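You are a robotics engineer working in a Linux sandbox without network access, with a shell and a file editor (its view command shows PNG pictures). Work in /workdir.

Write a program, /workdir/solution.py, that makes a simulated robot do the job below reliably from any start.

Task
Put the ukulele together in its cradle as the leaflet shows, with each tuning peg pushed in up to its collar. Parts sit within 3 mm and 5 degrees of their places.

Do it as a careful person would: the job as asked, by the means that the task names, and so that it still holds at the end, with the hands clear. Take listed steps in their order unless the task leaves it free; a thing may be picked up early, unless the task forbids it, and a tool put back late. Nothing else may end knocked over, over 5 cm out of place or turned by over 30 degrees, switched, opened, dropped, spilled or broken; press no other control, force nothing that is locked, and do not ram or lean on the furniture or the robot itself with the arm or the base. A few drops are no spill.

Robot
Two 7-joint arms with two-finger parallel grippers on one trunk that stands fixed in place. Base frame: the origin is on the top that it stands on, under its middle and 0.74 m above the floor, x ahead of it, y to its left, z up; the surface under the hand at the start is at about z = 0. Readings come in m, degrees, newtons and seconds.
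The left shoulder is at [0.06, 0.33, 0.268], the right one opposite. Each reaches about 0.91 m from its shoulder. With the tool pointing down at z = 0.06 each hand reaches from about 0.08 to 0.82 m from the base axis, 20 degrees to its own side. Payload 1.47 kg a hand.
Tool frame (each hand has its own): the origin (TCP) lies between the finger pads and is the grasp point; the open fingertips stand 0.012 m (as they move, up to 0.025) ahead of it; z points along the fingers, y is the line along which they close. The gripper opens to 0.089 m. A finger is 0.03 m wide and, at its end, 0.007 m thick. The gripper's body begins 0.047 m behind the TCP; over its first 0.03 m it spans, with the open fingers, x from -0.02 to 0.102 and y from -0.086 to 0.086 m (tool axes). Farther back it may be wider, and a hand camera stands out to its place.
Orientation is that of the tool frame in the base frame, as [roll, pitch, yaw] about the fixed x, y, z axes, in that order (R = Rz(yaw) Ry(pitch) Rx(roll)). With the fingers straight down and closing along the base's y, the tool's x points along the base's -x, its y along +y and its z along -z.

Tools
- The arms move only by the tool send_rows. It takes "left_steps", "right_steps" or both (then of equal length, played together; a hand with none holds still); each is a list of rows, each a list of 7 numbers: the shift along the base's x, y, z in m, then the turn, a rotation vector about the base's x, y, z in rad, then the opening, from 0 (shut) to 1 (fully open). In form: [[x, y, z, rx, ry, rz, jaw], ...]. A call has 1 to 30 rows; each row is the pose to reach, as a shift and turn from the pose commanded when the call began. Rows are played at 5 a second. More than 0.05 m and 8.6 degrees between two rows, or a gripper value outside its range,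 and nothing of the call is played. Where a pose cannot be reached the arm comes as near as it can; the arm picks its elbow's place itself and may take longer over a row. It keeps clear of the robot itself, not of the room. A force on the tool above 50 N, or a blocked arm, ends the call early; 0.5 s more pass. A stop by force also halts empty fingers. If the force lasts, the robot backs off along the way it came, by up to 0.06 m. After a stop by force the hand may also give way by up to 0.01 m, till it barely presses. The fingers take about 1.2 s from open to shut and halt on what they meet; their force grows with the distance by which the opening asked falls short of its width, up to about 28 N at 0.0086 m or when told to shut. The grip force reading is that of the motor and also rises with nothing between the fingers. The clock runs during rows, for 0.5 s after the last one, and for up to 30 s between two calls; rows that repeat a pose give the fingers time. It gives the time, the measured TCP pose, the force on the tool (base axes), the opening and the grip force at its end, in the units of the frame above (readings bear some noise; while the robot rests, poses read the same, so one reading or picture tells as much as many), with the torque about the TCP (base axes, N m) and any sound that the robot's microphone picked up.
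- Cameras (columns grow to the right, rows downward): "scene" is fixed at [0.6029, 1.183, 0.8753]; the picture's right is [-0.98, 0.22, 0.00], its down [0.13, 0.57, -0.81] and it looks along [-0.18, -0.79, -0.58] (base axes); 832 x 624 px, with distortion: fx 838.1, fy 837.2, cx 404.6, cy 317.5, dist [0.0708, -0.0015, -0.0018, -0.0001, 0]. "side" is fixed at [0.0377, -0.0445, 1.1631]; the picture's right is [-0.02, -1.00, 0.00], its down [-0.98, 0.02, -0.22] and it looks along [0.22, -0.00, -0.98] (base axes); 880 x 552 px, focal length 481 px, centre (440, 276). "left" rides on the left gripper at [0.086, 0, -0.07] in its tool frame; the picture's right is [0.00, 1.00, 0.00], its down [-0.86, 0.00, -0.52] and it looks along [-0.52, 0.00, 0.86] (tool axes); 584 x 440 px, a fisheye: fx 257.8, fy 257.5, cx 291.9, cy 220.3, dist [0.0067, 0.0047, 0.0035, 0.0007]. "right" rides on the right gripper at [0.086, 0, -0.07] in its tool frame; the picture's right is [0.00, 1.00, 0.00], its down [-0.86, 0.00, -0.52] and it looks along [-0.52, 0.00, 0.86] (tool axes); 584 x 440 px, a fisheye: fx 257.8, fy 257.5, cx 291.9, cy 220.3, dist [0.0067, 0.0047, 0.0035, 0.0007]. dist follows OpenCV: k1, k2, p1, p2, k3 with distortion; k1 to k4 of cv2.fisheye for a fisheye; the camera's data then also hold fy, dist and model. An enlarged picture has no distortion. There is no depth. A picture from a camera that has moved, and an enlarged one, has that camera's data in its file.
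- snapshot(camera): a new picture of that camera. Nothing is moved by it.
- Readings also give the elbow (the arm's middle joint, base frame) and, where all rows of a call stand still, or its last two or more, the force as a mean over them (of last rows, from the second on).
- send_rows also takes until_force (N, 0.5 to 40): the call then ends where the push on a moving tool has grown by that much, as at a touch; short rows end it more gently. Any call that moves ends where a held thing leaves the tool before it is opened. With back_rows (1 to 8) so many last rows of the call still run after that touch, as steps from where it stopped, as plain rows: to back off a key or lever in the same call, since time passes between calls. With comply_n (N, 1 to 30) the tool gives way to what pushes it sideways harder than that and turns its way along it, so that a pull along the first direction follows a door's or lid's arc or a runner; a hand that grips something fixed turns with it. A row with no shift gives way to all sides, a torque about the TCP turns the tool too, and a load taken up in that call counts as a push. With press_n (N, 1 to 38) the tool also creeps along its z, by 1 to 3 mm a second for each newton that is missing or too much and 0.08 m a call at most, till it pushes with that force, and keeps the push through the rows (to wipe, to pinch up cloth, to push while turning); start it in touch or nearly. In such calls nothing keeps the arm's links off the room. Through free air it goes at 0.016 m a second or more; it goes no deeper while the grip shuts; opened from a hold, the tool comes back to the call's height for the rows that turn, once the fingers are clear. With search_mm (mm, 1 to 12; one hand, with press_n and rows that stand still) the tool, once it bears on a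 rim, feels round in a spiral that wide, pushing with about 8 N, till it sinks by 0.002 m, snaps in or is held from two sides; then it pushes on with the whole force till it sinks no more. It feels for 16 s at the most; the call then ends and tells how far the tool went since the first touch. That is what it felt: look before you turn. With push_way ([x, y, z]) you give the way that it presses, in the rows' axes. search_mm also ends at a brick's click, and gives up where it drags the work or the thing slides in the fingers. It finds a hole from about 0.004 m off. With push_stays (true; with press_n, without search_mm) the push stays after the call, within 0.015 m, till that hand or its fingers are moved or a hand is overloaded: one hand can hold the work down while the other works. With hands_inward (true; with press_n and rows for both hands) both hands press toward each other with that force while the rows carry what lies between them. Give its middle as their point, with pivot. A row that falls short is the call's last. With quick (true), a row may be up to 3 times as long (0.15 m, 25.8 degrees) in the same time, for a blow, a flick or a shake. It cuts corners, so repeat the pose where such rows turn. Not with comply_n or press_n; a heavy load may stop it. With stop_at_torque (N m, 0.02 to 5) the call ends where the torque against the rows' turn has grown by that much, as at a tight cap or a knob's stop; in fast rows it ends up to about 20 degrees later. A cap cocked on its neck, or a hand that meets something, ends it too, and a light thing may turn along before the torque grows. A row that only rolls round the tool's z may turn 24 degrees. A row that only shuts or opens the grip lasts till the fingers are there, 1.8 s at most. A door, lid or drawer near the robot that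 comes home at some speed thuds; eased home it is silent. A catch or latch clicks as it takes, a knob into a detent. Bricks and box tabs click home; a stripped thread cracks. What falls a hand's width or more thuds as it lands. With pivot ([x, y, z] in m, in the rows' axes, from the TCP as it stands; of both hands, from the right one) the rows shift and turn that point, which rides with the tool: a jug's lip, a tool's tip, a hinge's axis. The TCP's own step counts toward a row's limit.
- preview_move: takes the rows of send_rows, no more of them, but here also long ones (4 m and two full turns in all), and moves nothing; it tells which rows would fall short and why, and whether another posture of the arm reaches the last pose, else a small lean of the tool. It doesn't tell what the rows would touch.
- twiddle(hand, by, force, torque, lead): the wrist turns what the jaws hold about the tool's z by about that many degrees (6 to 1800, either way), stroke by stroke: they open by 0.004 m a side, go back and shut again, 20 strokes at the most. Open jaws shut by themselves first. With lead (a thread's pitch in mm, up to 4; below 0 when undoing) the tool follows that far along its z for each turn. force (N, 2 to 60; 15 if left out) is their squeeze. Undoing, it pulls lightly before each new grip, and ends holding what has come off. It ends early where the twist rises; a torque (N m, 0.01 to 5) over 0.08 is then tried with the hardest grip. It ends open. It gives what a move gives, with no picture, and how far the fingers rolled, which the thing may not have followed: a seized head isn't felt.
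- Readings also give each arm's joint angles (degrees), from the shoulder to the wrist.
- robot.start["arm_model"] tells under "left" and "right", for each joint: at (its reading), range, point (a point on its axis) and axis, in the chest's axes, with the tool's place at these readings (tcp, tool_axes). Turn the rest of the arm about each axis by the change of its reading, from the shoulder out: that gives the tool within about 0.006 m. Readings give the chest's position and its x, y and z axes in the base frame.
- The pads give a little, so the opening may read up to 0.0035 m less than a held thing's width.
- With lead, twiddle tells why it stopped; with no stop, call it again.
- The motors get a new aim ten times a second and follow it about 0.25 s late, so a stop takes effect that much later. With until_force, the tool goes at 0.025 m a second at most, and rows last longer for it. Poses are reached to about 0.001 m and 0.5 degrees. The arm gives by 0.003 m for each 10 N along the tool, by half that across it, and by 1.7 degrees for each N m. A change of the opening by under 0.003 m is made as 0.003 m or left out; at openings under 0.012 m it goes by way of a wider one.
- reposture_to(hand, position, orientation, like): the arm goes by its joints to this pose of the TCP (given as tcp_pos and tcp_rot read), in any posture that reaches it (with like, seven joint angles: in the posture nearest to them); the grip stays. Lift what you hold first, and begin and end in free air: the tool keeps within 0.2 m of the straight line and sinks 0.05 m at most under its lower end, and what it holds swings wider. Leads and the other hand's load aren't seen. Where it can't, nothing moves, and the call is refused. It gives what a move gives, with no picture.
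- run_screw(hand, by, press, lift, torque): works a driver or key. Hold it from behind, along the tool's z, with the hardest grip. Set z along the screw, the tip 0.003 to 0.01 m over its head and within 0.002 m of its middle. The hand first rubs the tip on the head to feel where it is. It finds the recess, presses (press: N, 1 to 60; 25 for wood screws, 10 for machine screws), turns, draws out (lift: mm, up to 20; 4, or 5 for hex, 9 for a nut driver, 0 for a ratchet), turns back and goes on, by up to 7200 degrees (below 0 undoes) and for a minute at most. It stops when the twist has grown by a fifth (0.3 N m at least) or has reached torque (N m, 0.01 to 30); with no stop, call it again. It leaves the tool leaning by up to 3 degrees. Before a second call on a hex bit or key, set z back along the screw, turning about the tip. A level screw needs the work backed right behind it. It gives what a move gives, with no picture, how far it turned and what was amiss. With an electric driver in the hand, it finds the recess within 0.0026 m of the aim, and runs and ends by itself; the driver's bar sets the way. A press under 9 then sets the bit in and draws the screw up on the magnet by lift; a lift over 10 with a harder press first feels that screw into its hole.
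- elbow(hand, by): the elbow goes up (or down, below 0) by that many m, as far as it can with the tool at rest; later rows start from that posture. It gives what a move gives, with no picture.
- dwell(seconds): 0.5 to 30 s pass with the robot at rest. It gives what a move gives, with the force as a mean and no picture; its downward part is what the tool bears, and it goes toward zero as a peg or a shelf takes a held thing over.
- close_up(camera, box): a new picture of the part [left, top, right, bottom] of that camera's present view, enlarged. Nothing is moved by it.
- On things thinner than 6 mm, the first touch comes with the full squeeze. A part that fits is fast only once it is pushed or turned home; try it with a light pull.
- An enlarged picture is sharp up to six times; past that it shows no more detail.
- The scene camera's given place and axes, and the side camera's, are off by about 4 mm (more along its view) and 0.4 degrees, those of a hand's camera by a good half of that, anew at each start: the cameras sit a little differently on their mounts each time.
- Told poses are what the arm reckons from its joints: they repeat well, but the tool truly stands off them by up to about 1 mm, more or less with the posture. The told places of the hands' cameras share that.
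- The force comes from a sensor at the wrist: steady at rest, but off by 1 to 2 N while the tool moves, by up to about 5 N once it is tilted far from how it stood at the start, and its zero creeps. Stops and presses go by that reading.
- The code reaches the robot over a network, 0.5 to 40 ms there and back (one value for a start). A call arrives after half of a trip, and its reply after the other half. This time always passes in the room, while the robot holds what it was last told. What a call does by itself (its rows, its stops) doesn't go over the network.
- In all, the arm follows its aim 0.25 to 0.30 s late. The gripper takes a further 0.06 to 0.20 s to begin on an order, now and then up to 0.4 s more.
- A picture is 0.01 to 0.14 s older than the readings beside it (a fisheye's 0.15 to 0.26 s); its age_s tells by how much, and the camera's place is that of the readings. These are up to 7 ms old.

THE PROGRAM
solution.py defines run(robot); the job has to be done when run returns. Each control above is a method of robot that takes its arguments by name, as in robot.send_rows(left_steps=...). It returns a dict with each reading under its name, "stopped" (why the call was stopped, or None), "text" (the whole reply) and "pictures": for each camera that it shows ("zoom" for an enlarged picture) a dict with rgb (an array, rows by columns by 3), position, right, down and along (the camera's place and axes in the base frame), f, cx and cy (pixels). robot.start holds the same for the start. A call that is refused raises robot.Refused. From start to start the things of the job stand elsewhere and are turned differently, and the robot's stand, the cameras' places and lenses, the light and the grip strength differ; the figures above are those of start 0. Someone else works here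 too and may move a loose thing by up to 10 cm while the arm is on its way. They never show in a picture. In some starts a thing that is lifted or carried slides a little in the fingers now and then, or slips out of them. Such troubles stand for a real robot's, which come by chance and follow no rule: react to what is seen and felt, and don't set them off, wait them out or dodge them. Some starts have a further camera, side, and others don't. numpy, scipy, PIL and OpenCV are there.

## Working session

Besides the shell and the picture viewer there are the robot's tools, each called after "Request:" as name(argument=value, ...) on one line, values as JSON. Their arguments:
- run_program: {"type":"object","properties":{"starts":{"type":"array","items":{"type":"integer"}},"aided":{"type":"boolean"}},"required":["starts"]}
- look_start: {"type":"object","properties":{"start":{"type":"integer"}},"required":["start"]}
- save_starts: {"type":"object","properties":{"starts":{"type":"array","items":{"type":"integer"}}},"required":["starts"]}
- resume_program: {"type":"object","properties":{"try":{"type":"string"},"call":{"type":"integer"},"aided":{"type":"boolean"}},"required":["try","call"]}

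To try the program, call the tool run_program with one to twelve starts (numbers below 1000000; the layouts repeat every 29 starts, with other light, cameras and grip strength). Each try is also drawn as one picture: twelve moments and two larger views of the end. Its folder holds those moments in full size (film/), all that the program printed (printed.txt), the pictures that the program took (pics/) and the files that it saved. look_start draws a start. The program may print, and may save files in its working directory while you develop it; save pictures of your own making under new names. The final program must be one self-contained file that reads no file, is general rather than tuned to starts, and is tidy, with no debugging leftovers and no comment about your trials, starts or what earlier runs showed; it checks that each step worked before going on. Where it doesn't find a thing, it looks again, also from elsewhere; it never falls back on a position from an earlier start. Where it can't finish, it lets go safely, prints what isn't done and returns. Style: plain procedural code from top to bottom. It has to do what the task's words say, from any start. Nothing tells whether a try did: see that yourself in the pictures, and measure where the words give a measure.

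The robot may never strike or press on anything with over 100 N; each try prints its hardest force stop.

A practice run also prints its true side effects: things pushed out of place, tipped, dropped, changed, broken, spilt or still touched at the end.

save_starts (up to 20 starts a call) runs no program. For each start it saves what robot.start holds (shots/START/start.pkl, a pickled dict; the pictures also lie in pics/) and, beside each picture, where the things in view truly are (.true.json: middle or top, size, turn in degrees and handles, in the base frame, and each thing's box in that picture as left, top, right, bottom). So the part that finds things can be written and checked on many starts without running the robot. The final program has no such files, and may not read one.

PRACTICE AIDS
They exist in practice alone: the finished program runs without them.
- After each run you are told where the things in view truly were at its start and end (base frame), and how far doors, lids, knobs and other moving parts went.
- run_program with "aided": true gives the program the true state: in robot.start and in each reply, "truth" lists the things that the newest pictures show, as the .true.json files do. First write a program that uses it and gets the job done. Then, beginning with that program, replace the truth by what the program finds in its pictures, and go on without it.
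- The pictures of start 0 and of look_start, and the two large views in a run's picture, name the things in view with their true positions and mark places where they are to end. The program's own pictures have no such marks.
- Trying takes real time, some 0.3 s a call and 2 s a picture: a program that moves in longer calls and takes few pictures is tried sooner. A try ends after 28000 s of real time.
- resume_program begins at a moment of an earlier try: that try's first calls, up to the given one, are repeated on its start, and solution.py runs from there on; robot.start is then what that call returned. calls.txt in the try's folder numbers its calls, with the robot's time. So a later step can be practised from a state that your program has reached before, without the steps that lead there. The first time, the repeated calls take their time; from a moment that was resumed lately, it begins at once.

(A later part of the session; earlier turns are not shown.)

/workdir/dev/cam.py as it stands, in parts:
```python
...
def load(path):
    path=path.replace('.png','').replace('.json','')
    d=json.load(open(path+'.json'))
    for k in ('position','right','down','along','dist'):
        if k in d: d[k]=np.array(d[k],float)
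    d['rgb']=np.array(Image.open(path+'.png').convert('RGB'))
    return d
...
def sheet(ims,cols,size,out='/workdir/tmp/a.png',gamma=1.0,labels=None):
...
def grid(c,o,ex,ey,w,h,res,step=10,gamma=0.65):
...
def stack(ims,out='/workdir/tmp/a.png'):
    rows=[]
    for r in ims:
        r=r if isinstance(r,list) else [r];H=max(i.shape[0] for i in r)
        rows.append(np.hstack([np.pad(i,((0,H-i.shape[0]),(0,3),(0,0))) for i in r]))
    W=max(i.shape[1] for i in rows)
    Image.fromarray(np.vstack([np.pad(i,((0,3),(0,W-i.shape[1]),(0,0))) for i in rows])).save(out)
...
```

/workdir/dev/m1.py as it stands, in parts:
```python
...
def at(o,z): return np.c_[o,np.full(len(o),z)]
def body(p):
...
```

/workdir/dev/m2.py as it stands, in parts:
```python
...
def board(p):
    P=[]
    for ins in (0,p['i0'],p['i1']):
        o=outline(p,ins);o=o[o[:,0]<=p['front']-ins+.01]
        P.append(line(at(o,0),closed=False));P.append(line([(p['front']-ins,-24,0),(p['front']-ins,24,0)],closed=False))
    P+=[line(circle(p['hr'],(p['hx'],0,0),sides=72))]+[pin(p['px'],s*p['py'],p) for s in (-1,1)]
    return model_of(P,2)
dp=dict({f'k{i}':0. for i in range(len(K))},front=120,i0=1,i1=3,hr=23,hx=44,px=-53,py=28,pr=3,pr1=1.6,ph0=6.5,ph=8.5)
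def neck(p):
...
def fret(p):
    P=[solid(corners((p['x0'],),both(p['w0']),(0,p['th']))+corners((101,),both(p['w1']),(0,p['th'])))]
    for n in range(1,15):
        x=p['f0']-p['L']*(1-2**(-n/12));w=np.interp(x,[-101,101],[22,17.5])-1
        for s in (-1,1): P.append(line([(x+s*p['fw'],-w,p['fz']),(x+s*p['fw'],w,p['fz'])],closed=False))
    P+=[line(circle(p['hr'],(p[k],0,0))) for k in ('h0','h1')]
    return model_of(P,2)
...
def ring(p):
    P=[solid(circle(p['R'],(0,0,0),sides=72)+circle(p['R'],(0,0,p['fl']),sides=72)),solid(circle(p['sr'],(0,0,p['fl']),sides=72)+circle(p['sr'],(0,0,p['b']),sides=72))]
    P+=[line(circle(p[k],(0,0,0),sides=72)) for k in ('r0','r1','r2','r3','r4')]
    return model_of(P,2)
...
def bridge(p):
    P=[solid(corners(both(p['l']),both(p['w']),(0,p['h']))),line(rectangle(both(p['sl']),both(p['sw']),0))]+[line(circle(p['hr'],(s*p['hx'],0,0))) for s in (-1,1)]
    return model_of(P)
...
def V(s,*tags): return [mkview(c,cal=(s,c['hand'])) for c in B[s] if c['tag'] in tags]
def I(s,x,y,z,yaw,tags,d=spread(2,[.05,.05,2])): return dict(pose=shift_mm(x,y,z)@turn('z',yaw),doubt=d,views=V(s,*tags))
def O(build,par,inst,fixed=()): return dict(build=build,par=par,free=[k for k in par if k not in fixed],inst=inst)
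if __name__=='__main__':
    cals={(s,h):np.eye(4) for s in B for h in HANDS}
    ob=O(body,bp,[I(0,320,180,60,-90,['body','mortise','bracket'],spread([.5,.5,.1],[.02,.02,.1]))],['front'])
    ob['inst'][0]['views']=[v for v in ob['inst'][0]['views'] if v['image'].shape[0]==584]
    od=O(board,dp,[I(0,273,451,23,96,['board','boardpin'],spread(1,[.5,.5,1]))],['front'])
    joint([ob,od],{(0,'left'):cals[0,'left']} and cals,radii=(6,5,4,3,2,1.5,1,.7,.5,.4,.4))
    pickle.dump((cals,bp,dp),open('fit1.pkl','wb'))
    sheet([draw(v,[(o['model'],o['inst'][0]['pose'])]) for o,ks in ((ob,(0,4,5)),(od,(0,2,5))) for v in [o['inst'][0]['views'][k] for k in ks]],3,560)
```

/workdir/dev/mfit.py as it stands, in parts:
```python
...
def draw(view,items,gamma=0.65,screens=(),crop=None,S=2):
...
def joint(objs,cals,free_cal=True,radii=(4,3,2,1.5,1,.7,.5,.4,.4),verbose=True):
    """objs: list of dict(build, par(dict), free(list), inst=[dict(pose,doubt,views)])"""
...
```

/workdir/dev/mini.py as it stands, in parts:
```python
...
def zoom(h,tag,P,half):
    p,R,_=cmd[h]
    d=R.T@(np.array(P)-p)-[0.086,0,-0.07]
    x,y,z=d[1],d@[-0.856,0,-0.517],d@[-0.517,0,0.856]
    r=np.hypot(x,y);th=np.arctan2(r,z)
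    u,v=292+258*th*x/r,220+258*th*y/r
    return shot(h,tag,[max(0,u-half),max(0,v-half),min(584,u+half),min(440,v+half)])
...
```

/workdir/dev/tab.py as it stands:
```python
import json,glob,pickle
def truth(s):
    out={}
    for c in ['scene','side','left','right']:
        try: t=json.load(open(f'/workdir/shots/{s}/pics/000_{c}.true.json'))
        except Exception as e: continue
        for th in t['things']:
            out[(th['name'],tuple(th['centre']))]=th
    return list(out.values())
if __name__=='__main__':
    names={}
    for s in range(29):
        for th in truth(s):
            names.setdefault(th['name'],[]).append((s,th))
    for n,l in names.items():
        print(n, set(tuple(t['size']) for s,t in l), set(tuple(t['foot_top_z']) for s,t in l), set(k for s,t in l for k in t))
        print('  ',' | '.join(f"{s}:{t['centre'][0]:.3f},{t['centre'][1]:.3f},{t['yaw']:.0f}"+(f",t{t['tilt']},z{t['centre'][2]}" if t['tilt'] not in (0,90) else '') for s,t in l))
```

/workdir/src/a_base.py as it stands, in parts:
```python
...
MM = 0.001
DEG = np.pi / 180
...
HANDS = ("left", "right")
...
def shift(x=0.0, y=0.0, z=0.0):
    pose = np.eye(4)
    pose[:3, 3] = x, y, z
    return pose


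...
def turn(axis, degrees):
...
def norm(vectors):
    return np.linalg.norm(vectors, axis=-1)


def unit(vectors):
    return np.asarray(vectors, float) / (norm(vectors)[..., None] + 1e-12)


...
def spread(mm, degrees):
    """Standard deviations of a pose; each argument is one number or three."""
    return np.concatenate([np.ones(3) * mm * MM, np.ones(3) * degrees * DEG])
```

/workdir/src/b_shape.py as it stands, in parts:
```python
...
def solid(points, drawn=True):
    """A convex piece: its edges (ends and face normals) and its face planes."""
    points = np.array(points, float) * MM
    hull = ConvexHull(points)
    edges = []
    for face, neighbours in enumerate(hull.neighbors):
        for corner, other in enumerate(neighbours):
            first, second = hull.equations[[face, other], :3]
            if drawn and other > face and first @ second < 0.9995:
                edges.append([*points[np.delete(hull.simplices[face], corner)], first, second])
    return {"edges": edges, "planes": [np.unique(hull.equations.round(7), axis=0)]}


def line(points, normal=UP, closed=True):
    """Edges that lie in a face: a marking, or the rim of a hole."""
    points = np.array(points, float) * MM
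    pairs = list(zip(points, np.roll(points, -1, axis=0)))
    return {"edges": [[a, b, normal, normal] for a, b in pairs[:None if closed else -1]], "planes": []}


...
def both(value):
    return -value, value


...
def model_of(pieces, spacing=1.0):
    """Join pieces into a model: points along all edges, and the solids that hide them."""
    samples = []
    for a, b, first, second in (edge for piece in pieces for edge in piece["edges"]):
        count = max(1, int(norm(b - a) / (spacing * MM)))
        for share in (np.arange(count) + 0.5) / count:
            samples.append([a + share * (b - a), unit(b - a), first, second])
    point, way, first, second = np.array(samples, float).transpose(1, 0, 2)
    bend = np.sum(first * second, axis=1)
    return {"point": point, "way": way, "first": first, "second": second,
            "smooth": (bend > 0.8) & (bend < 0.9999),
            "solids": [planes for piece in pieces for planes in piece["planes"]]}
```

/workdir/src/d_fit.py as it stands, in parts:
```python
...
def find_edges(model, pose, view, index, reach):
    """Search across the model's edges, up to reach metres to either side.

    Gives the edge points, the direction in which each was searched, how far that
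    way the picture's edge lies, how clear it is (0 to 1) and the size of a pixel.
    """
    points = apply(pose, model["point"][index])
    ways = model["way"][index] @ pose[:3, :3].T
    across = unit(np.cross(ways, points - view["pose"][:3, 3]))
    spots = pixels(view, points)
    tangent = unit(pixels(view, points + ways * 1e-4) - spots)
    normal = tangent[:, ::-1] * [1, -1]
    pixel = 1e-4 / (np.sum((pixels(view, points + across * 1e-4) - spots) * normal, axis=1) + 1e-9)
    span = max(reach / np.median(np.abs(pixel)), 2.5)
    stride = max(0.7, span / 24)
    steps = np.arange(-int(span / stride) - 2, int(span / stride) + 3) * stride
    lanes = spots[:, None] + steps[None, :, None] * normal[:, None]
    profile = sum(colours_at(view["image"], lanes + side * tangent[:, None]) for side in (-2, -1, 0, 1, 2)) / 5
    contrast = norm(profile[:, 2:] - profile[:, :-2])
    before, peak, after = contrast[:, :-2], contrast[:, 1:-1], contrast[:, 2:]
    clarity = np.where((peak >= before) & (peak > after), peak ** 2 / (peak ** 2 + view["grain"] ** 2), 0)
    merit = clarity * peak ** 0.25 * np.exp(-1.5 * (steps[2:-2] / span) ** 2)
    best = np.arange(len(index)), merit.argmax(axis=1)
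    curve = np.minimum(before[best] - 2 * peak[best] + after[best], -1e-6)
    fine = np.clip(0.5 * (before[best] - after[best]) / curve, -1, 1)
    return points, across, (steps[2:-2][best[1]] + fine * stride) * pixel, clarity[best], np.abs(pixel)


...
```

View /workdir/tmp/a.png

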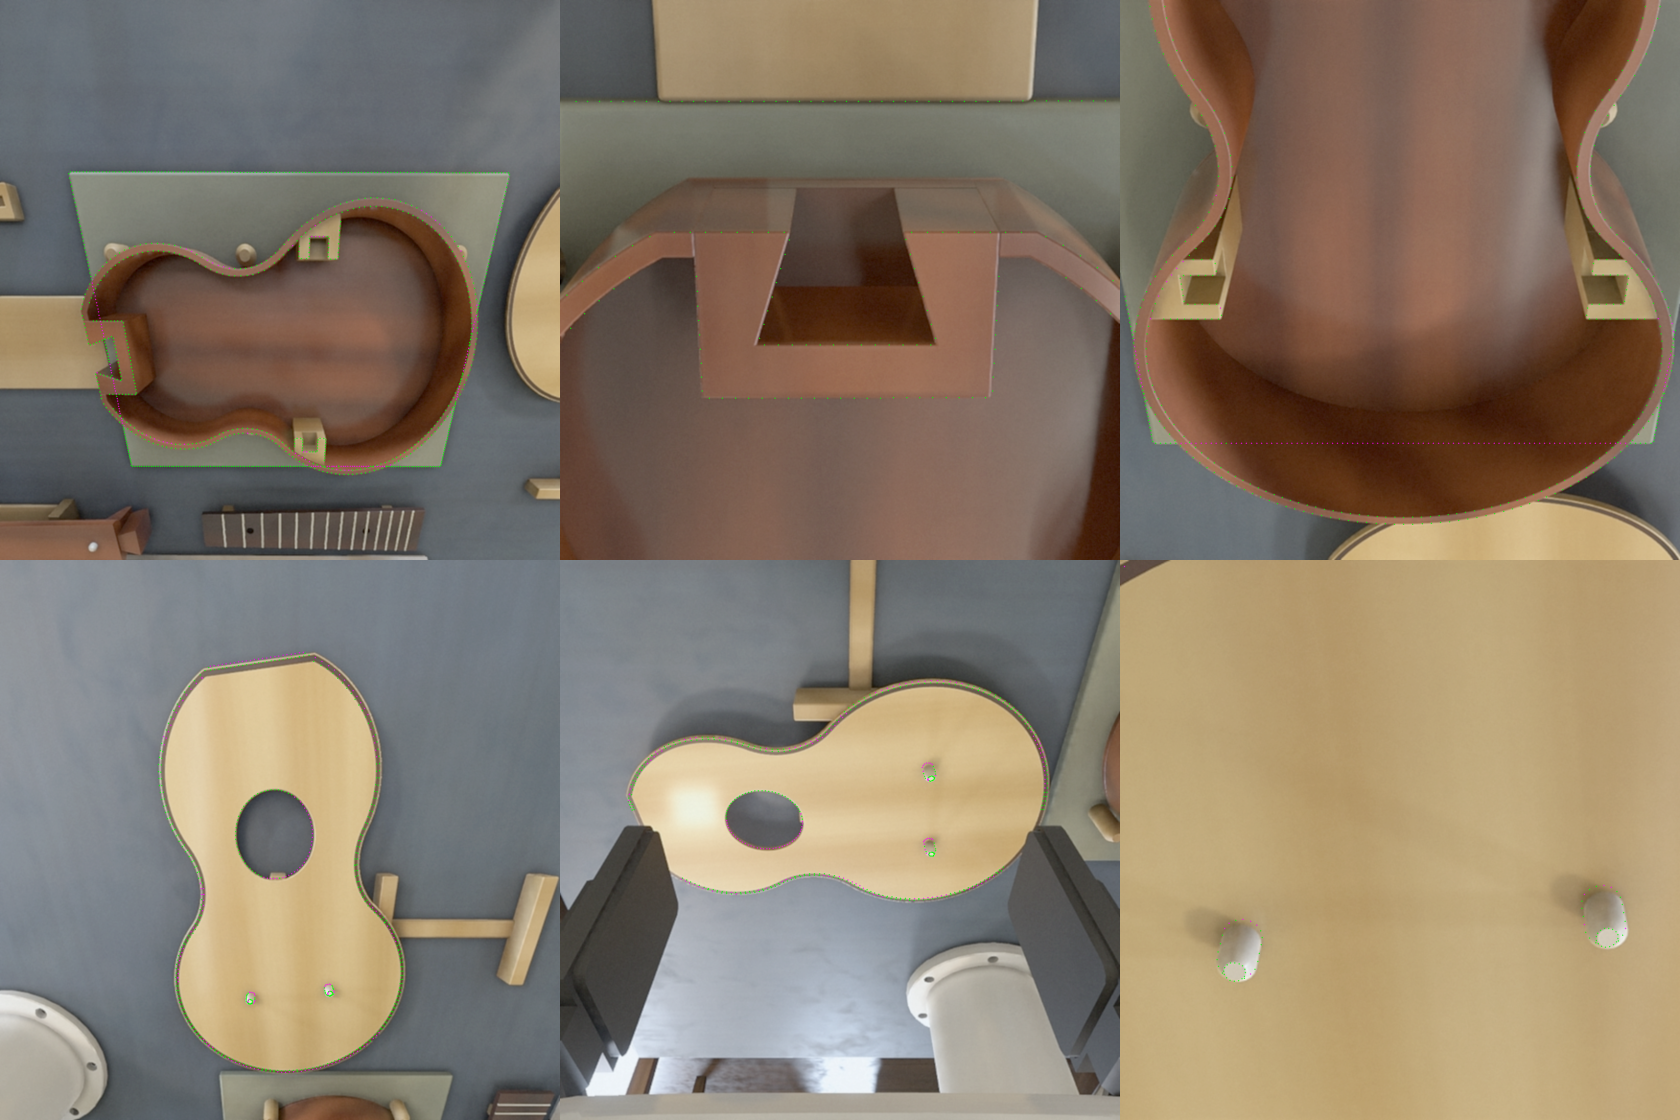

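```bash
cd /workdir; python3 - <<'E'
import re
p='src/b_shape.py';s=open(p).read()
s=s.replace("corner)], first, second])","corner)], first, second, 0])")
s=s.replace('''def line(points, normal=UP, closed=True):
    """Edges that lie in a face: a marking, or the rim of a hole."""''','''def line(points, normal=UP, closed=True, light=0):
    """Edges in a face, as of a marking or a hole; light is 1 if their left side is the lighter, -1 if the right."""''')
s=s.replace("[[a, b, normal, normal] for","[[a, b, normal, normal, light] for")
s=s.replace("for a, b, first, second in (edge","for a, b, first, second, light in (edge")
s=s.replace('''        for share in (np.arange(count) + 0.5) / count:
            samples.append([a + share * (b - a), unit(b - a), first, second])
    point, way, first, second = np''','''        traits = [unit(b - a), first, second, light * np.cross(first, unit(b - a))]
        samples += [[a + share * (b - a), *traits] for share in (np.arange(count) + 0.5) / count]
    point, way, first, second, lighter = np''')
s=s.replace('"second": second,\n','"second": second, "lighter": lighter,\n')
open(p,'w').write(s)
p='src/d_fit.py';s=open(p).read()
s=s.replace('''    contrast = norm(profile[:, 2:] - profile[:, :-2])
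''','''    change = profile[:, 2:] - profile[:, :-2]
    lighter = np.sum((model["lighter"][index] @ pose[:3, :3].T) * across, axis=1) * pixel
    contrast = norm(change) * (lighter[:, None] * change.sum(axis=2) >= 0)
''')
open(p,'w').write(s)
p='dev/m2.py';s=open(p).read()
s=s.replace("for ins in (0,p['i0'],p['i1']):","for ins,li in ((p['i0'],1),(p['i1'],-1)):")
s=s.replace("line(at(o,0),closed=False));P.append(line([(p['front']-ins,-24,0),(p['front']-ins,24,0)],closed=False))","line(at(o,0),closed=False,light=li));P.append(line([(p['front']-ins,24,0),(p['front']-ins,-24,0)],closed=False,light=li))")
s=s.replace("sides=72))]+[pin","sides=72),light=-1)]+[pin")
s=s.replace("w,p['fz'])],closed=False))","w,p['fz'])],closed=False,light=s))").replace("(p[k],0,0)))","(p[k],0,0)),light=-1)")
s=s.replace("sides=72)) for k in ('r0','r1','r2','r3','r4')]","sides=72),light=li) for k,li in zip(('r0','r1','r2','r3','r4'),(0,-1,1,-1,1))]")
s=s.replace("both(p['sw']),0))]","both(p['sw']),0),light=-1)]").replace("(s*p['hx'],0,0)))","(s*p['hx'],0,0)),light=-1)")
s=s[:s.index("if __name__")]+'''if __name__=='__main__':
    cals,bp,_=pickle.load(open('fit1.pkl','rb'))
    dp.update({k:v for k,v in bp.items() if k[0]=='k'})
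    ks=[k for k in dp if k[0]=='k']
    od=O(board,dp,[I(0,272.5,451.5,23,96.2,['board','boardpin'],spread(1,[.5,.5,1]))],['front']+ks)
    joint([od],cals,False,radii=(3,2,1.5,1,.7,.5,.4,.4))
    lv=spread(1,[.3,.3,1])
    on=O(neck,np_,[I(0,475,40.5,49.5,-90,['heel','neck'],lv)],['g0','g1','gz','gr','hb','rb'])
    of=O(fret,fp,[I(0,480,209,19.5,-90,['fret'],lv)])
    os_=O(bar,dict(l=19.5,w=2,h=-16),[I(0,95,86,16,-29,['saddle'])])
    joint([on,of,os_],cals,False,radii=(3,2,2,2,1.5,1,.7,.5,.4,.4))
    on['inst'][0]['views']+=V(0,'head');on['free']=[]
    op=O(peg,pp,[I(0,396,-388,20,0,['peg','pegs'],lv),I(0,396,-332,20,0,['pegs'],lv)],list(pp))
    og=O(bridge,gp,[I(0,288,-179,9,45,['bridge','rest'])],list(gp))
    orr=O(ring,rp,[I(0,187,-296,12,0,['ring'],spread(2,.05))],list(rp))
    ou=O(bar,dict(l=18,w=3,h=-16),[I(0,126,-68,16,41,['guide'])],'lwh')
    c0=cals[0,'left'].copy()
    joint([on,op,og,orr,ou],cals,True,radii=(5,3,2,1.5,1),verbose=False);cals[0,'left']=c0
    for o in (on,op,og,orr,ou): o['free']=list(o['par'])
    ob=O(body,bp,[I(0,319.7,180.1,60,-90.09,['mortise','bracket'],spread([.5,.5,.1],[.02,.02,.1]))],list(bp))
    joint([ob,on,op,og,orr,ou],cals,True,radii=(2,1.5,1,.7,.5,.4,.4))
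    pickle.dump((cals,bp,dp,np_,fp,pp,gp,rp),open('fit2.pkl','wb'))
    sheet([draw(v,[(o['model'],o['inst'][0]['pose'])],crop=20,S=1) for o,ks in ((on,(2,8,11)),(op,(1,)),(og,(5,)),(orr,(1,))) for v in [o['inst'][0]['views'][k] for k in ks]],3,560)
'''
open(p,'w').write(s)
E
cd dev; time python3 m2.py | grep -v '\[0. 0. 0.\] \[0'
```

```text
board i0=0.83 i1=2.87 hr=22.99 hx=45.16 px=-51.65 py=27.98 pr=3.11 pr1=1.68 ph0=6.52(±0.1) ph=8.40
    [272.77 450.61  23.08] [-8.000e-02 -3.000e-02  9.592e+01] [0.9, 0.77, 0.95, 0.89, 0.91, 0.89]
neck t0=7.80 t1=13.04 tx=-16.05 tz=-3.27 tb=-39.13(±0.3) w0=21.96 w1=17.96 w2=17.57(±0.1) sz=-9.54 nx=172.11 nx2=179.14(±0.1) h0=191.34 h1=288.52(±0.2) hw=28.14 hz=-6.67(±0.1) rz=-0.43(±0.2) s0=200.09(±0.1) s1=276.43(±0.3) sy0=8.27 sy1=17.75 p0=20.65 p1=128.14(±0.1) pr=3.04 pr1=1.67 ph0=4.00(±0.2) ph=5.80
    [475.08  39.65  48.58] [-5.000e-02 -1.000e-01 -9.014e+01] [0.75, 0.83, 0.69, 0.72, 0.48, 0.48, 0.58, 0.68, 0.79, 0.79]
fret x0=-101.27(±0.2) w0=22.76 w1=17.94 th=-5.32(±0.1) f0=101.06 L=345.26(±0.1) fw=0.84 fz=0.64 hr=3.53 h0=-50.67(±0.1) h1=57.64
    [480.31 208.64  19.6 ] [ 1.70e-01 -5.00e-02 -9.01e+01] [0.82, 0.63, 0.79, 0.84, 0.59, 0.76, 0.8, 0.77]
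bar l=19.46 w=1.98 h=-14.31(±0.1)
    [95.29 85.82 15.77] [ 3.000e-02  1.000e-02 -2.864e+01] [0.98, 0.97, 0.23]
cal (0, 'left') [-1.14 -1.48 -2.2 ] [ 0.174  0.078 -0.076]
cal (0, 'right') [0.14 1.89 2.55] [ 0.105  0.421 -0.341]
body 
    [319.67 180.    60.01] [-1.000e-02  2.000e-02 -8.991e+01] [0.73, 0.83, 0.89, 0.72, 0.74, 0.73, 0.53, 0.73]
neck t0=7.76 t1=13.10 tx=-16.05 tz=-3.42 tb=-39.35(±0.3) w0=22.00 w1=18.03 w2=17.81 sz=-9.41 nx=172.28 nx2=179.14 h0=191.40 h1=288.93 hw=28.08 hz=-6.31 hb=-24.48 rz=-0.02 rb=-16.20(±0.3) s0=200.01 s1=277.03 sy0=8.08 sy1=17.88 g0=216.41(±0.1) g1=261.23 gr=3.92 gz=-14.45(±0.1) p0=20.64 p1=128.35(±0.1) pr=3.05 pr1=1.69 ph0=3.89(±0.2) ph=5.82
    [474.99  39.64  48.52] [ -0.     0.   -89.99] [0.78, 0.83, 0.77, 0.71, 0.47, 0.48, 0.68, 0.73, 0.79, 0.8, 0.88, 0.88, 0.89]
peg br=4.06 b0=-28.05 b1=-8.98 bw=10.56 bh=4.55 nr=3.96 c0=-5.00 c1=-3.06 cr=5.71 sr=3.48 s1=24.53 s2=26.54 tr=1.67(±0.1)
    [ 395.48 -387.97   19.6 ] [ 0.08 -0.09  0.03] [0.76, 0.86, 0.81, 0.86, 0.74, 0.77, 0.87, 0.89]
    [ 395.42 -331.87   19.62] [0.11 0.02 0.25] [0.8, 0.87, 0.7, 0.86]
bridge l=35.78 w=11.61 h=-8.59 sl=19.97 sw=2.29 hr=3.45 hx=27.98
    [ 288.31 -178.6     8.67] [-2.000e-02 -4.000e-02  4.551e+01] [0.74, 0.86, 0.83, 0.7, 0.0, 0.75, 0.0]
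ring R=28.05 fl=-5.43(±0.1) sr=21.75(±2.3) b=-10.71(±1.9) r0=17.93 r1=20.74 r2=22.18 r3=24.69 r4=26.13
    [ 188.42 -297.04   13.81] [ 0.01 -0.01  0.  ] [0.28, 0.43, 0.88]
bar l=18.05 w=2.86 h=-15.63(±0.2)
    [125.25 -67.25  15.31] [ 0.    0.   41.41] [0.87, 0.75]
real	0m59.403s
user	1m4.433s
sys	0m1.179s
```

View /workdir/tmp/a.png

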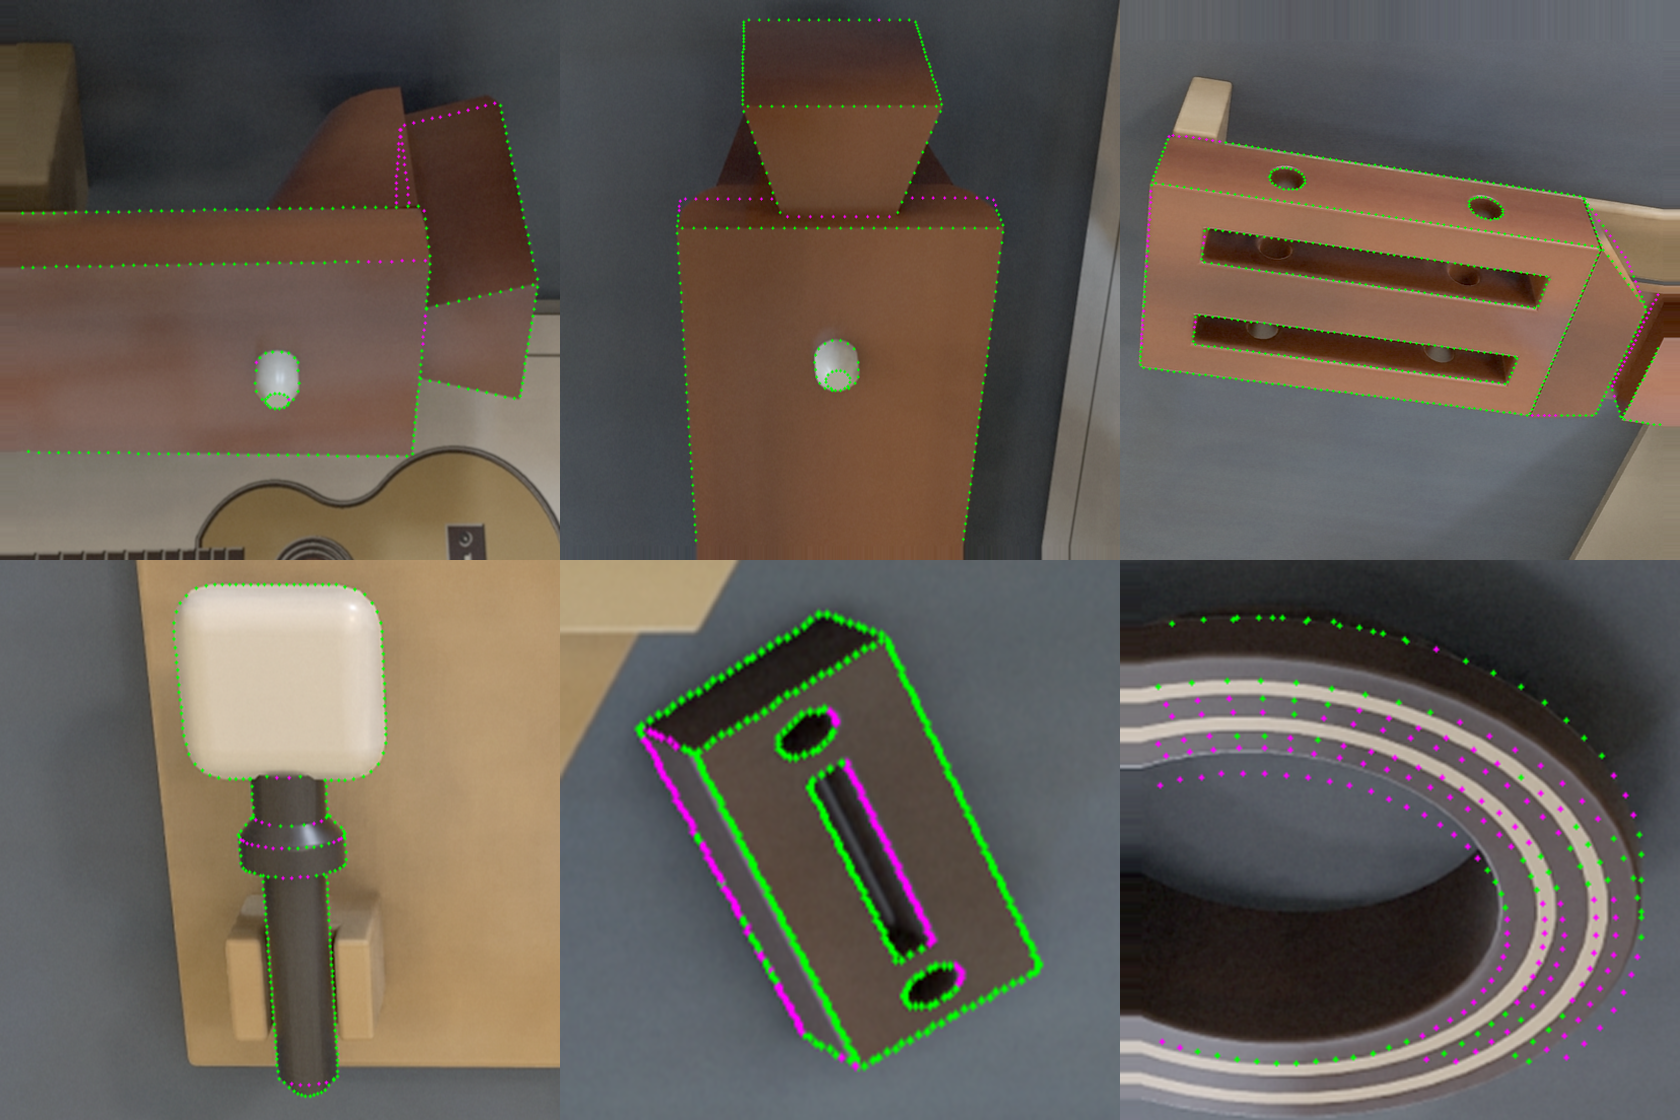

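```bash
cd /workdir
cat > src/e_arm.py <<'E'
# ---------------------------------------------------------------- the arms

UPPER_ARM = np.array([0.0525, 0.0, 0.293])
FOREARM = np.array([-0.0775, 0.0, 0.3425])
WRIST_TO_TOOL = np.array([-0.076, 0.0, 0.247])
FULL_OPENING = 89.0
POINTING_DOWN = np.diag([-1.0, 1.0, -1.0, 1.0])


def spins(axis, angles):
    return Rotation.from_rotvec(np.outer(angles, np.eye(3)["xyz".index(axis)])).as_matrix()


def wrapped(angles):
    return (angles + np.pi) % (2 * np.pi) - np.pi


def link_frames(arm, joints):
    """Axes of upper arm, forearm, wrist and tool, and the places of elbow, wrist and tool."""
    q = (np.atleast_2d(joints) * arm.signs * DEG).T
    upper = spins("z", q[0]) @ spins("y", q[1]) @ spins("z", q[2])
    fore = upper @ spins("y", q[3])
    hand = fore @ spins("z", q[4]) @ spins("y", q[5])
    elbow = arm.shoulder + upper @ UPPER_ARM
    wrist = elbow + fore @ FOREARM
    return (upper, fore, hand, hand @ spins("z", q[6] + np.pi)), (elbow, wrist, wrist + hand @ WRIST_TO_TOOL)


def postures(arm, pose, margin=4.0):
    """Sets of joint angles, in degrees, that put the tool at the pose."""
    q7 = np.arange(-172, 173, 4) * DEG
    hand = pose[:3, :3] @ spins("z", -q7 - np.pi)
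    reach = (pose[:3, 3] - arm.shoulder) @ hand - WRIST_TO_TOOL
    cosine = (norm(reach) ** 2 - UPPER_ARM @ UPPER_ARM - FOREARM @ FOREARM) / (2 * norm(UPPER_ARM) * norm(FOREARM))
    q4 = np.arccos(np.clip(cosine, -1, 1)) + np.arccos(unit(UPPER_ARM) @ unit(FOREARM))
    span = spins("y", -q4) @ UPPER_ARM + FOREARM
    sine = -reach[:, 1] / span[:, 0]
    keep = np.flatnonzero((np.abs(cosine) < 0.96) & (np.abs(sine) < 1))
    if not len(keep):
        return np.zeros((0, 7))
    q5 = np.concatenate([np.arcsin(sine[keep]), np.pi - np.arcsin(sine[keep])])
    q4, q7, hand, reach, span = (value[np.tile(keep, 2)] for value in (q4, q7, hand, reach, span))
    q6 = np.arctan2(span[:, 0] * np.cos(q5), span[:, 2]) - np.arctan2(reach[:, 0], reach[:, 2])
    upper = hand @ spins("y", -q6) @ spins("z", -q5) @ spins("y", -q4)
    q1 = np.arctan2(upper[:, 1, 2], upper[:, 0, 2])
    q2 = np.arccos(np.clip(upper[:, 2, 2], -1, 1))
    q3 = np.arctan2(upper[:, 2, 1], -upper[:, 2, 0])
    joints = np.vstack([np.c_[q1, q2, q3, q4, q5, q6, q7], np.c_[q1 + np.pi, -q2, q3 + np.pi, q4, q5, q6, q7]])
    joints = wrapped(joints * arm.signs) / DEG
    return joints[np.all((joints > arm.limits[:, 0] + margin) & (joints < arm.limits[:, 1] - margin), axis=1)]


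E
cat > dev/logger.py <<'E'


# development wrapper
import pickle as _pk, time as _time, traceback as _tb
_LOG = []
_TXT = []


def dbg(*a):
    _TXT.append('[%d] ' % (len(_LOG) - 1) + ' '.join(str(np.round(x, 2).tolist()) if isinstance(x, (np.ndarray, float, np.floating)) else str(x) for x in a))


def pstr(T):
    return str((T[:3, 3] / MM).round(2).tolist()) + str(Rotation.from_matrix(T[:3, :3]).as_euler('xyz', degrees=True).round(2).tolist())


class _Proxy:
    def __init__(self, robot):
        self._r = robot; self.start = robot.start; self.Refused = robot.Refused
        _LOG.append(('start', {}, {k: v for k, v in robot.start.items() if k != 'pictures'}))

    def __getattr__(self, name):
        def call(**kw):
            try:
                r = getattr(self._r, name)(**kw)
            except self._r.Refused as e:
                _LOG.append((name, kw, {'refused': str(e)})); dbg('REFUSED', name, e); raise
            _LOG.append((name, kw, {k: v for k, v in r.items() if k != 'pictures'}))
            if r.get('stopped'): dbg('STOP', r['stopped'][:150])
            for k in r:
                if 'sound' in k or 'heard' in k or 'microphone' in k: dbg('SOUND', k, r[k])
            return r
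        return call


_run = run


def run(robot):
    t0 = _time.time(); c0 = _time.process_time()
    try:
        _run(_Proxy(robot))
    except Exception:
        dbg(_tb.format_exc()); raise
    finally:
        dbg('real', _time.time() - t0, 'cpu', _time.process_time() - c0)
        _pk.dump(_LOG, open('log.pkl', 'wb')); open('dbg.txt', 'w').write('\n'.join(_TXT) + '\n')
E
cat > dev/e3.py <<'E'
from types import SimpleNamespace
def run(robot):
    st=robot.start;arms={};last={}
    for h in HANDS:
        m=st['arm_model'][h];s=np.sign(m['axis'][0][2])
        arms[h]=SimpleNamespace(signs=np.array([s,1,s,1,s,1,s]),shoulder=np.array(m['point'][0])+st['chest position'],limits=np.array(m['range']))
        ax,pl=link_frames(arms[h],st[h+'_joint angles']);dbg(h,(pl[2][0]-st[h+'_tcp_pos'])/MM,st[h+'_joint angles'])
    def go(h,T):
        J=postures(arms[h],T);q=J[np.argmin(np.abs(J[:,2])+np.abs(J[:,4]))]
        try:
            r=robot.reposture_to(hand=h,position=T[:3,3].tolist(),orientation=Rotation.from_matrix(T[:3,:3]).as_euler('xyz',degrees=True).tolist(),like=q.tolist())
        except robot.Refused: return
        dbg(h,r['clock'],q,r[h+'_joint angles'],(np.array(r[h+'_tcp_pos'])-T[:3,3])/MM,r[h+'_tcp_rot'],[k for k in r if k not in st])
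        r=robot.dwell(seconds=0.5);dbg('   ',(np.array(r[h+'_tcp_pos'])-T[:3,3])/MM,r[h+'_tcp_rot'])
        return r
    def P(x,y,z,yaw,pitch=0): return shift(x,y,z)@turn('z',yaw)@turn('y',pitch)@POINTING_DOWN
    for h,s in (('left',1),('right',-1)):
        for x,y,yaw in ((0.45,0.08,180),(0.25,0.05,180-s*50),(0.5,0.33,180),(0.3,0.3,180-s*90)):
            go(h,P(x,s*y,0.42,yaw))
            robot.close_up(camera=h,box=[142,0,442,300])
        robot.snapshot(camera=h)
        go(h,P(0.3,s*0.36,0.42,180))
    h='left'
    T=P(0.32,0.15,0.2,90);go(h,T)
    for k in range(3):
        r=robot.dwell(seconds=1);dbg('dw',(np.array(r[h+'_tcp_pos'])-T[:3,3])/MM,r[h+'_tcp_rot'],r[h+'_wrist_force'],[k for k in r if k not in st])
    p=T[:3,3].copy()
    for d in ([0,0,-30],[0,0,0],[0,0,0],[.3,0,0],[.3,0,0],[-.3,0,0],[-.3,0,0],[0,.3,0],[0,.3,0],[0,-.3,0],[0,0,-.3],[0,0,-.3],[0,0,-10],[0,0,-2],[20,0,0],[0,0,0]):
        d=np.array(d)*MM;p+=d
        r=robot.send_rows(left_steps=[(d*k).tolist()+[0,0,0,1] for k in (.33,.66,1,1,1)]);dbg(d/MM,(np.array(r[h+'_tcp_pos'])-p)/MM,r[h+'_tcp_rot'],r[h+'_wrist_force'],r[h+'_moment'])
    dbg(r['text'])
E
cat src/a_base.py src/e_arm.py dev/e3.py dev/logger.py > solution.py
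```

```text
(no output)
```

Request:
run_program(starts=[10,29])

```text
start 10: the program ran to its end; ended at 69 s after 51 calls; force stops 0; side effects: none; picture: runs/006_start10/film.png
truly, at the start (base frame, m): spruce brace middle [0.171, -0.418, 0.008], turned 156.0 degrees; ukulele neck middle [0.383, 0.06, 0.021], turned 178.0 degrees; spruce soundboard middle [0.284, 0.544, 0.02], turned 144.0 degrees; rosette ring middle [0.568, -0.309, 0.006], turned 137.0 degrees; ukulele bridge middle [0.113, -0.166, 0.005], turned -146.0 degrees; fretboard middle [0.48, 0.259, 0.017], turned -90.0 degrees; white saddle middle [0.263, -0.128, 0.008], turned -131.0 degrees; black string guide middle [0.179, 0.215, 0.008], turned -124.0 degrees; tuning peg middle [0.322, -0.295, 0.011], turned -82.0 degrees; tuning peg middle [0.394, -0.282, 0.02], turned -90.0 degrees; tuning peg middle [0.314, -0.338, 0.02], turned -90.0 degrees; tuning peg middle [0.394, -0.338, 0.02], turned -90.0 degrees; leaflet middle [0.653, 0.075, 0.133], turned -90.0 degrees; ukulele body middle [0.32, 0.23, 0.034], turned -90.0 degrees
truly, at the end (base frame, m): spruce brace middle [0.171, -0.418, 0.008], turned 156.0 degrees; ukulele neck middle [0.383, 0.06, 0.021], turned 178.0 degrees; spruce soundboard middle [0.284, 0.544, 0.02], turned 144.0 degrees; rosette ring middle [0.568, -0.309, 0.006], turned 137.0 degrees; ukulele bridge middle [0.113, -0.166, 0.005], turned -146.0 degrees; fretboard middle [0.48, 0.259, 0.017], turned -90.0 degrees; white saddle middle [0.263, -0.128, 0.008], turned -131.0 degrees; black string guide middle [0.179, 0.215, 0.008], turned -124.0 degrees; tuning peg middle [0.322, -0.295, 0.011], turned -82.0 degrees; tuning peg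 middle [0.394, -0.282, 0.02], turned -90.0 degrees; tuning peg middle [0.314, -0.338, 0.02], turned -90.0 degrees; tuning peg middle [0.394, -0.338, 0.02], turned -90.0 degrees; ukulele body middle [0.32, 0.23, 0.034], turned -90.0 degrees; leaflet middle [0.653, 0.075, 0.133], turned -90.0 degrees

start 29: the program ran to its end; ended at 69 s after 51 calls; force stops 0; side effects: none; picture: runs/006_start29/film.png
truly, at the start (base frame, m): spruce brace middle [0.685, -0.192, 0.008], turned -144.0 degrees; ukulele neck middle [0.475, -0.097, 0.03], turned -90.0 degrees; spruce soundboard middle [0.273, 0.451, 0.022], turned 96.0 degrees; rosette ring middle [0.186, -0.296, 0.006], turned 147.0 degrees; ukulele bridge middle [0.288, -0.179, 0.005], turned -45.0 degrees; fretboard middle [0.48, 0.209, 0.017], turned -90.0 degrees; white saddle middle [0.095, 0.086, 0.008], turned -119.0 degrees; black string guide middle [0.126, -0.068, 0.008], turned 131.0 degrees; tuning peg middle [0.317, -0.348, 0.011], turned -85.0 degrees; tuning peg middle [0.394, -0.332, 0.02], turned -90.0 degrees; tuning peg middle [0.314, -0.389, 0.02], turned -87.0 degrees; tuning peg middle [0.394, -0.388, 0.02], turned -90.0 degrees; leaflet middle [0.617, 0.118, 0.133], turned -90.0 degrees; ukulele body middle [0.32, 0.18, 0.034], turned -90.0 degrees
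truly, at the end (base frame, m): spruce brace middle [0.685, -0.192, 0.008], turned -144.0 degrees; ukulele neck middle [0.475, -0.097, 0.03], turned -90.0 degrees; spruce soundboard middle [0.273, 0.451, 0.022], turned 96.0 degrees; rosette ring middle [0.186, -0.296, 0.006], turned 147.0 degrees; ukulele bridge middle [0.288, -0.179, 0.005], turned -45.0 degrees; fretboard middle [0.48, 0.209, 0.017], turned -90.0 degrees; white saddle middle [0.095, 0.086, 0.008], turned -119.0 degrees; black string guide middle [0.126, -0.068, 0.008], turned 131.0 degrees; tuning peg middle [0.317, -0.348, 0.011], turned -85.0 degrees; tuning peg middle [0.394, -0.332, 0.02], turned -90.0 degrees; tuning peg middle [0.314, -0.389, 0.02], turned -87.0 degrees; tuning peg middle [0.394, -0.388, 0.02], turned -90.0 degrees; ukulele body middle [0.32, 0.18, 0.034], turned -90.0 degrees; leaflet middle [0.617, 0.118, 0.133], turned -90.0 degrees
```

```bash
cd /workdir; cat runs/006_start29/dbg.txt | cut -c1-230 | grep -v '^right\|^chest'; grep -c REFUS runs/006_start10/dbg.txt; python3 -c "
import sys;sys.path.insert(0,'dev')
from cam import *
cs=[load(f) for f in sorted(glob.glob('runs/006_start10/pics/*zoom.png'))];print(cs[0]['f'])
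sheet([c['rgb'] for c in cs],4,440,gamma=0.8)"
```

```text
[0] left [0.07, -0.38, 0.11] [27.7, 5.0, 9.8, 92.2, -0.8, 82.7, -142.5]
[0] right [0.04, 0.3, -0.3] [50.7, -42.4, -29.6, 131.1, -19.5, 87.5, -151.3]
[1] left 4.1 [-56.53, -0.82, 88.46, 85.2, 0.83, 94.82, 32.0] [-61.6, -6.7, 88.5, 85.0, 6.5, 95.3, 27.5] [0.2, 0.2, -0.3] [-179.7, 0.0, 0.1] []
[2]     [0.2, 0.1, -0.4] [-179.7, 0.0, 0.0]
[4] left 8.0 [50.13, -24.08, 4.06, 108.49, 1.66, 95.53, 4.0] [48.8, -24.4, 4.9, 108.7, 2.1, 95.3, 3.6] [0.3, 0.5, 0.0] [-180.0, -0.2, -49.9] []
[5]     [0.4, 0.3, 0.0] [-180.0, -0.2, -49.9]
[7] left 10.8 [0.19, -4.73, -0.19, 90.47, -0.02, 94.25, 0.0] [1.0, -4.7, -1.1, 90.4, 0.1, 94.3, -0.3] [-0.2, 0.8, 0.3] [179.8, 0.1, -0.2] []
[8]     [0.3, -0.1, 0.2] [179.9, 0.0, 0.2]
[10] left 14.2 [5.02, -41.38, 1.1, 119.83, 0.74, 101.54, -84.0] [6.6, -41.5, 0.2, 120.0, 0.3, 101.5, -83.2] [-0.5, -0.1, -0.3] [-180.0, -0.1, -90.1] []
[11]     [0.0, -0.1, -0.2] [179.9, -0.1, -89.9]
[14] left 17.4 [-8.76, -41.37, 0.85, 119.83, 0.58, 101.54, -8.0] [-8.5, -41.4, 0.7, 119.8, 0.4, 101.5, -7.6] [-0.2, 0.6, 0.4] [-179.9, 0.0, 0.2] []
[15]     [-0.1, 0.5, 0.3] [180.0, 0.0, 0.1]
[16] right 22.8 [121.93, 0.85, -90.0, 85.17, 0.85, 94.83, 32.0] [117.8, -0.1, -85.1, 85.3, -0.1, 94.7, 32.7] [0.6, -0.4, -0.1] [-180.0, 0.0, 0.0] []
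[17]     [0.3, 0.0, -0.5] [-180.0, 0.0, 0.1]
[19] right 26.3 [50.08, -24.05, 4.11, 108.47, 1.68, 95.53, 4.0] [48.9, -24.2, 4.9, 108.6, 2.2, 95.5, 3.4] [-0.4, -0.1, -0.3] [-179.9, 0.0, 50.2] []
[20]     [-0.1, 0.0, 0.0] [-179.8, 0.0, 50.1]
[22] right 29.0 [-0.19, -4.73, 0.19, 90.47, 0.02, 94.25, 0.0] [0.9, -4.6, -1.3, 90.4, 0.2, 94.3, -0.2] [0.3, -2.0, -0.1] [-179.7, 0.1, -0.1] []
[23]     [0.0, 0.1, 0.1] [-179.9, 0.0, 0.1]
[25] right 32.4 [4.98, -41.38, 1.15, 119.83, 0.78, 101.54, -84.0] [6.4, -41.7, 0.4, 120.1, 0.1, 101.3, -83.2] [-0.2, -0.5, 0.1] [179.7, 0.1, 89.9] []
[26]     [0.2, -0.5, 0.3] [179.7, 0.1, 89.8]
[29] right 35.6 [-8.8, -41.38, 0.9, 119.83, 0.61, 101.54, -8.0] [-8.6, -41.4, 0.6, 119.9, 0.7, 101.5, -7.8] [-0.2, -0.1, -0.1] [-179.7, 0.0, -0.2] []
[30]     [-0.1, 0.0, -0.1] [-179.8, 0.0, -0.1]
[31] left 38.4 [33.16, -28.89, 1.41, 148.68, 0.78, 60.21, -56.0] [33.0, -28.7, 1.6, 148.5, 0.8, 60.4, -56.2] [-0.2, -0.2, -0.3] [179.8, 0.2, -90.2] []
[32]     [0.1, 0.0, 0.0] [179.9, 0.1, -90.1]
[33] dw [0.1, 0.0, 0.0] [179.9, 0.1, -90.1] [0.4, 0.5, 0.2] ['left_mean force', 'right_mean force']
[34] dw [0.1, 0.0, 0.0] [179.9, 0.1, -90.1] [0.3, 0.4, 0.3] ['left_mean force', 'right_mean force']
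[35] dw [0.1, 0.0, 0.0] [179.9, 0.1, -90.1] [0.5, 0.4, 0.2] ['left_mean force', 'right_mean force']
[36] [0.0, 0.0, -30.0] [-0.3, 0.0, -0.2] [179.9, 0.1, -90.1] [0.1, 0.0, 0.0] [0.0, 0.02, 0.01]
[37] [0.0, 0.0, 0.0] [-0.3, 0.0, -0.1] [179.9, 0.1, -90.1] [-0.1, 0.0, 0.2] [0.01, -0.02, 0.01]
[38] [0.0, 0.0, 0.0] [-0.3, 0.0, -0.1] [179.9, 0.1, -90.1] [0.1, 0.0, 0.2] [0.01, 0.01, 0.01]
[39] [0.3, 0.0, 0.0] [-0.5, 0.0, -0.1] [179.9, 0.1, -90.1] [0.1, -0.1, 0.2] [0.02, 0.01, 0.01]
[40] [0.3, 0.0, 0.0] [0.5, 0.0, 0.0] [179.9, 0.1, -90.1] [0.3, 0.3, 0.1] [-0.04, 0.04, 0.01]
[41] [-0.3, 0.0, 0.0] [-0.5, 0.4, -0.4] [179.9, 0.1, -90.1] [0.1, 0.1, 0.2] [-0.02, 0.01, 0.0]
[42] [-0.3, 0.0, 0.0] [0.6, 0.1, 0.0] [179.9, 0.1, -90.1] [-0.1, 0.0, 0.1] [0.0, -0.02, 0.0]
[43] [0.0, 0.3, 0.0] [0.6, -0.2, 0.0] [179.9, 0.1, -90.1] [0.0, 0.0, 0.1] [0.01, 0.0, 0.0]
[44] [0.0, 0.3, 0.0] [0.3, 0.2, -0.2] [179.9, 0.1, -90.1] [0.1, -0.1, 0.0] [0.02, 0.01, 0.0]
[45] [0.0, -0.3, 0.0] [0.3, 0.5, -0.2] [179.9, 0.1, -90.1] [0.1, 0.0, -0.1] [0.0, 0.0, 0.0]
[46] [0.0, 0.0, -0.3] [0.3, 0.5, 0.1] [179.9, 0.1, -90.1] [0.1, 0.0, -0.3] [0.01, 0.0, 0.0]
[47] [0.0, 0.0, -0.3] [0.3, 0.5, 0.4] [179.9, 0.1, -90.1] [-0.1, 0.0, 0.0] [0.0, -0.02, 0.0]
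[48] [0.0, 0.0, -10.0] [0.1, 0.3, -0.3] [179.9, 0.1, -90.1] [-0.1, 0.2, 0.0] [-0.02, -0.02, 0.0]
[49] [0.0, 0.0, -2.0] [-0.1, 0.3, -0.1] [179.9, 0.1, -90.1] [0.0, 0.2, -0.1] [-0.03, 0.0, 0.01]
[50] [20.0, 0.0, 0.0] [0.0, 0.1, -0.3] [179.9, 0.1, -90.1] [-0.2, 0.3, 0.0] [-0.04, -0.03, 0.0]
[51] [0.0, 0.0, 0.0] [-0.1, 0.0, -0.3] [179.9, 0.1, -90.1] [-0.1, 0.3, 0.1] [-0.04, -0.02, 0.0]
[51] clock: 68.5
left_tcp_pos: [0.3399, 0.1503, 0.1571]
left_tcp_rot: [179.9, 0.1, -90.1]
left_wrist_force: [-0.1, 0.3, 0.1]
left_mean force: [-0.16, 0.26, -0.01]
left_moment: [-0.04, -0.02, 0.0]
left_opening: 0.089
left_grasp_force: 0.1
left_joint angles: [32.1, -21.2, 0.6, 150.4, 0.3, 51.0, -57.7]
left_elbow: [0.011, 0.36, 0.5601]
left joints allow a turn about the tool's z of: [170.0, -280.0]
[51] real 38.62 cpu 0.18
0
320.7
```

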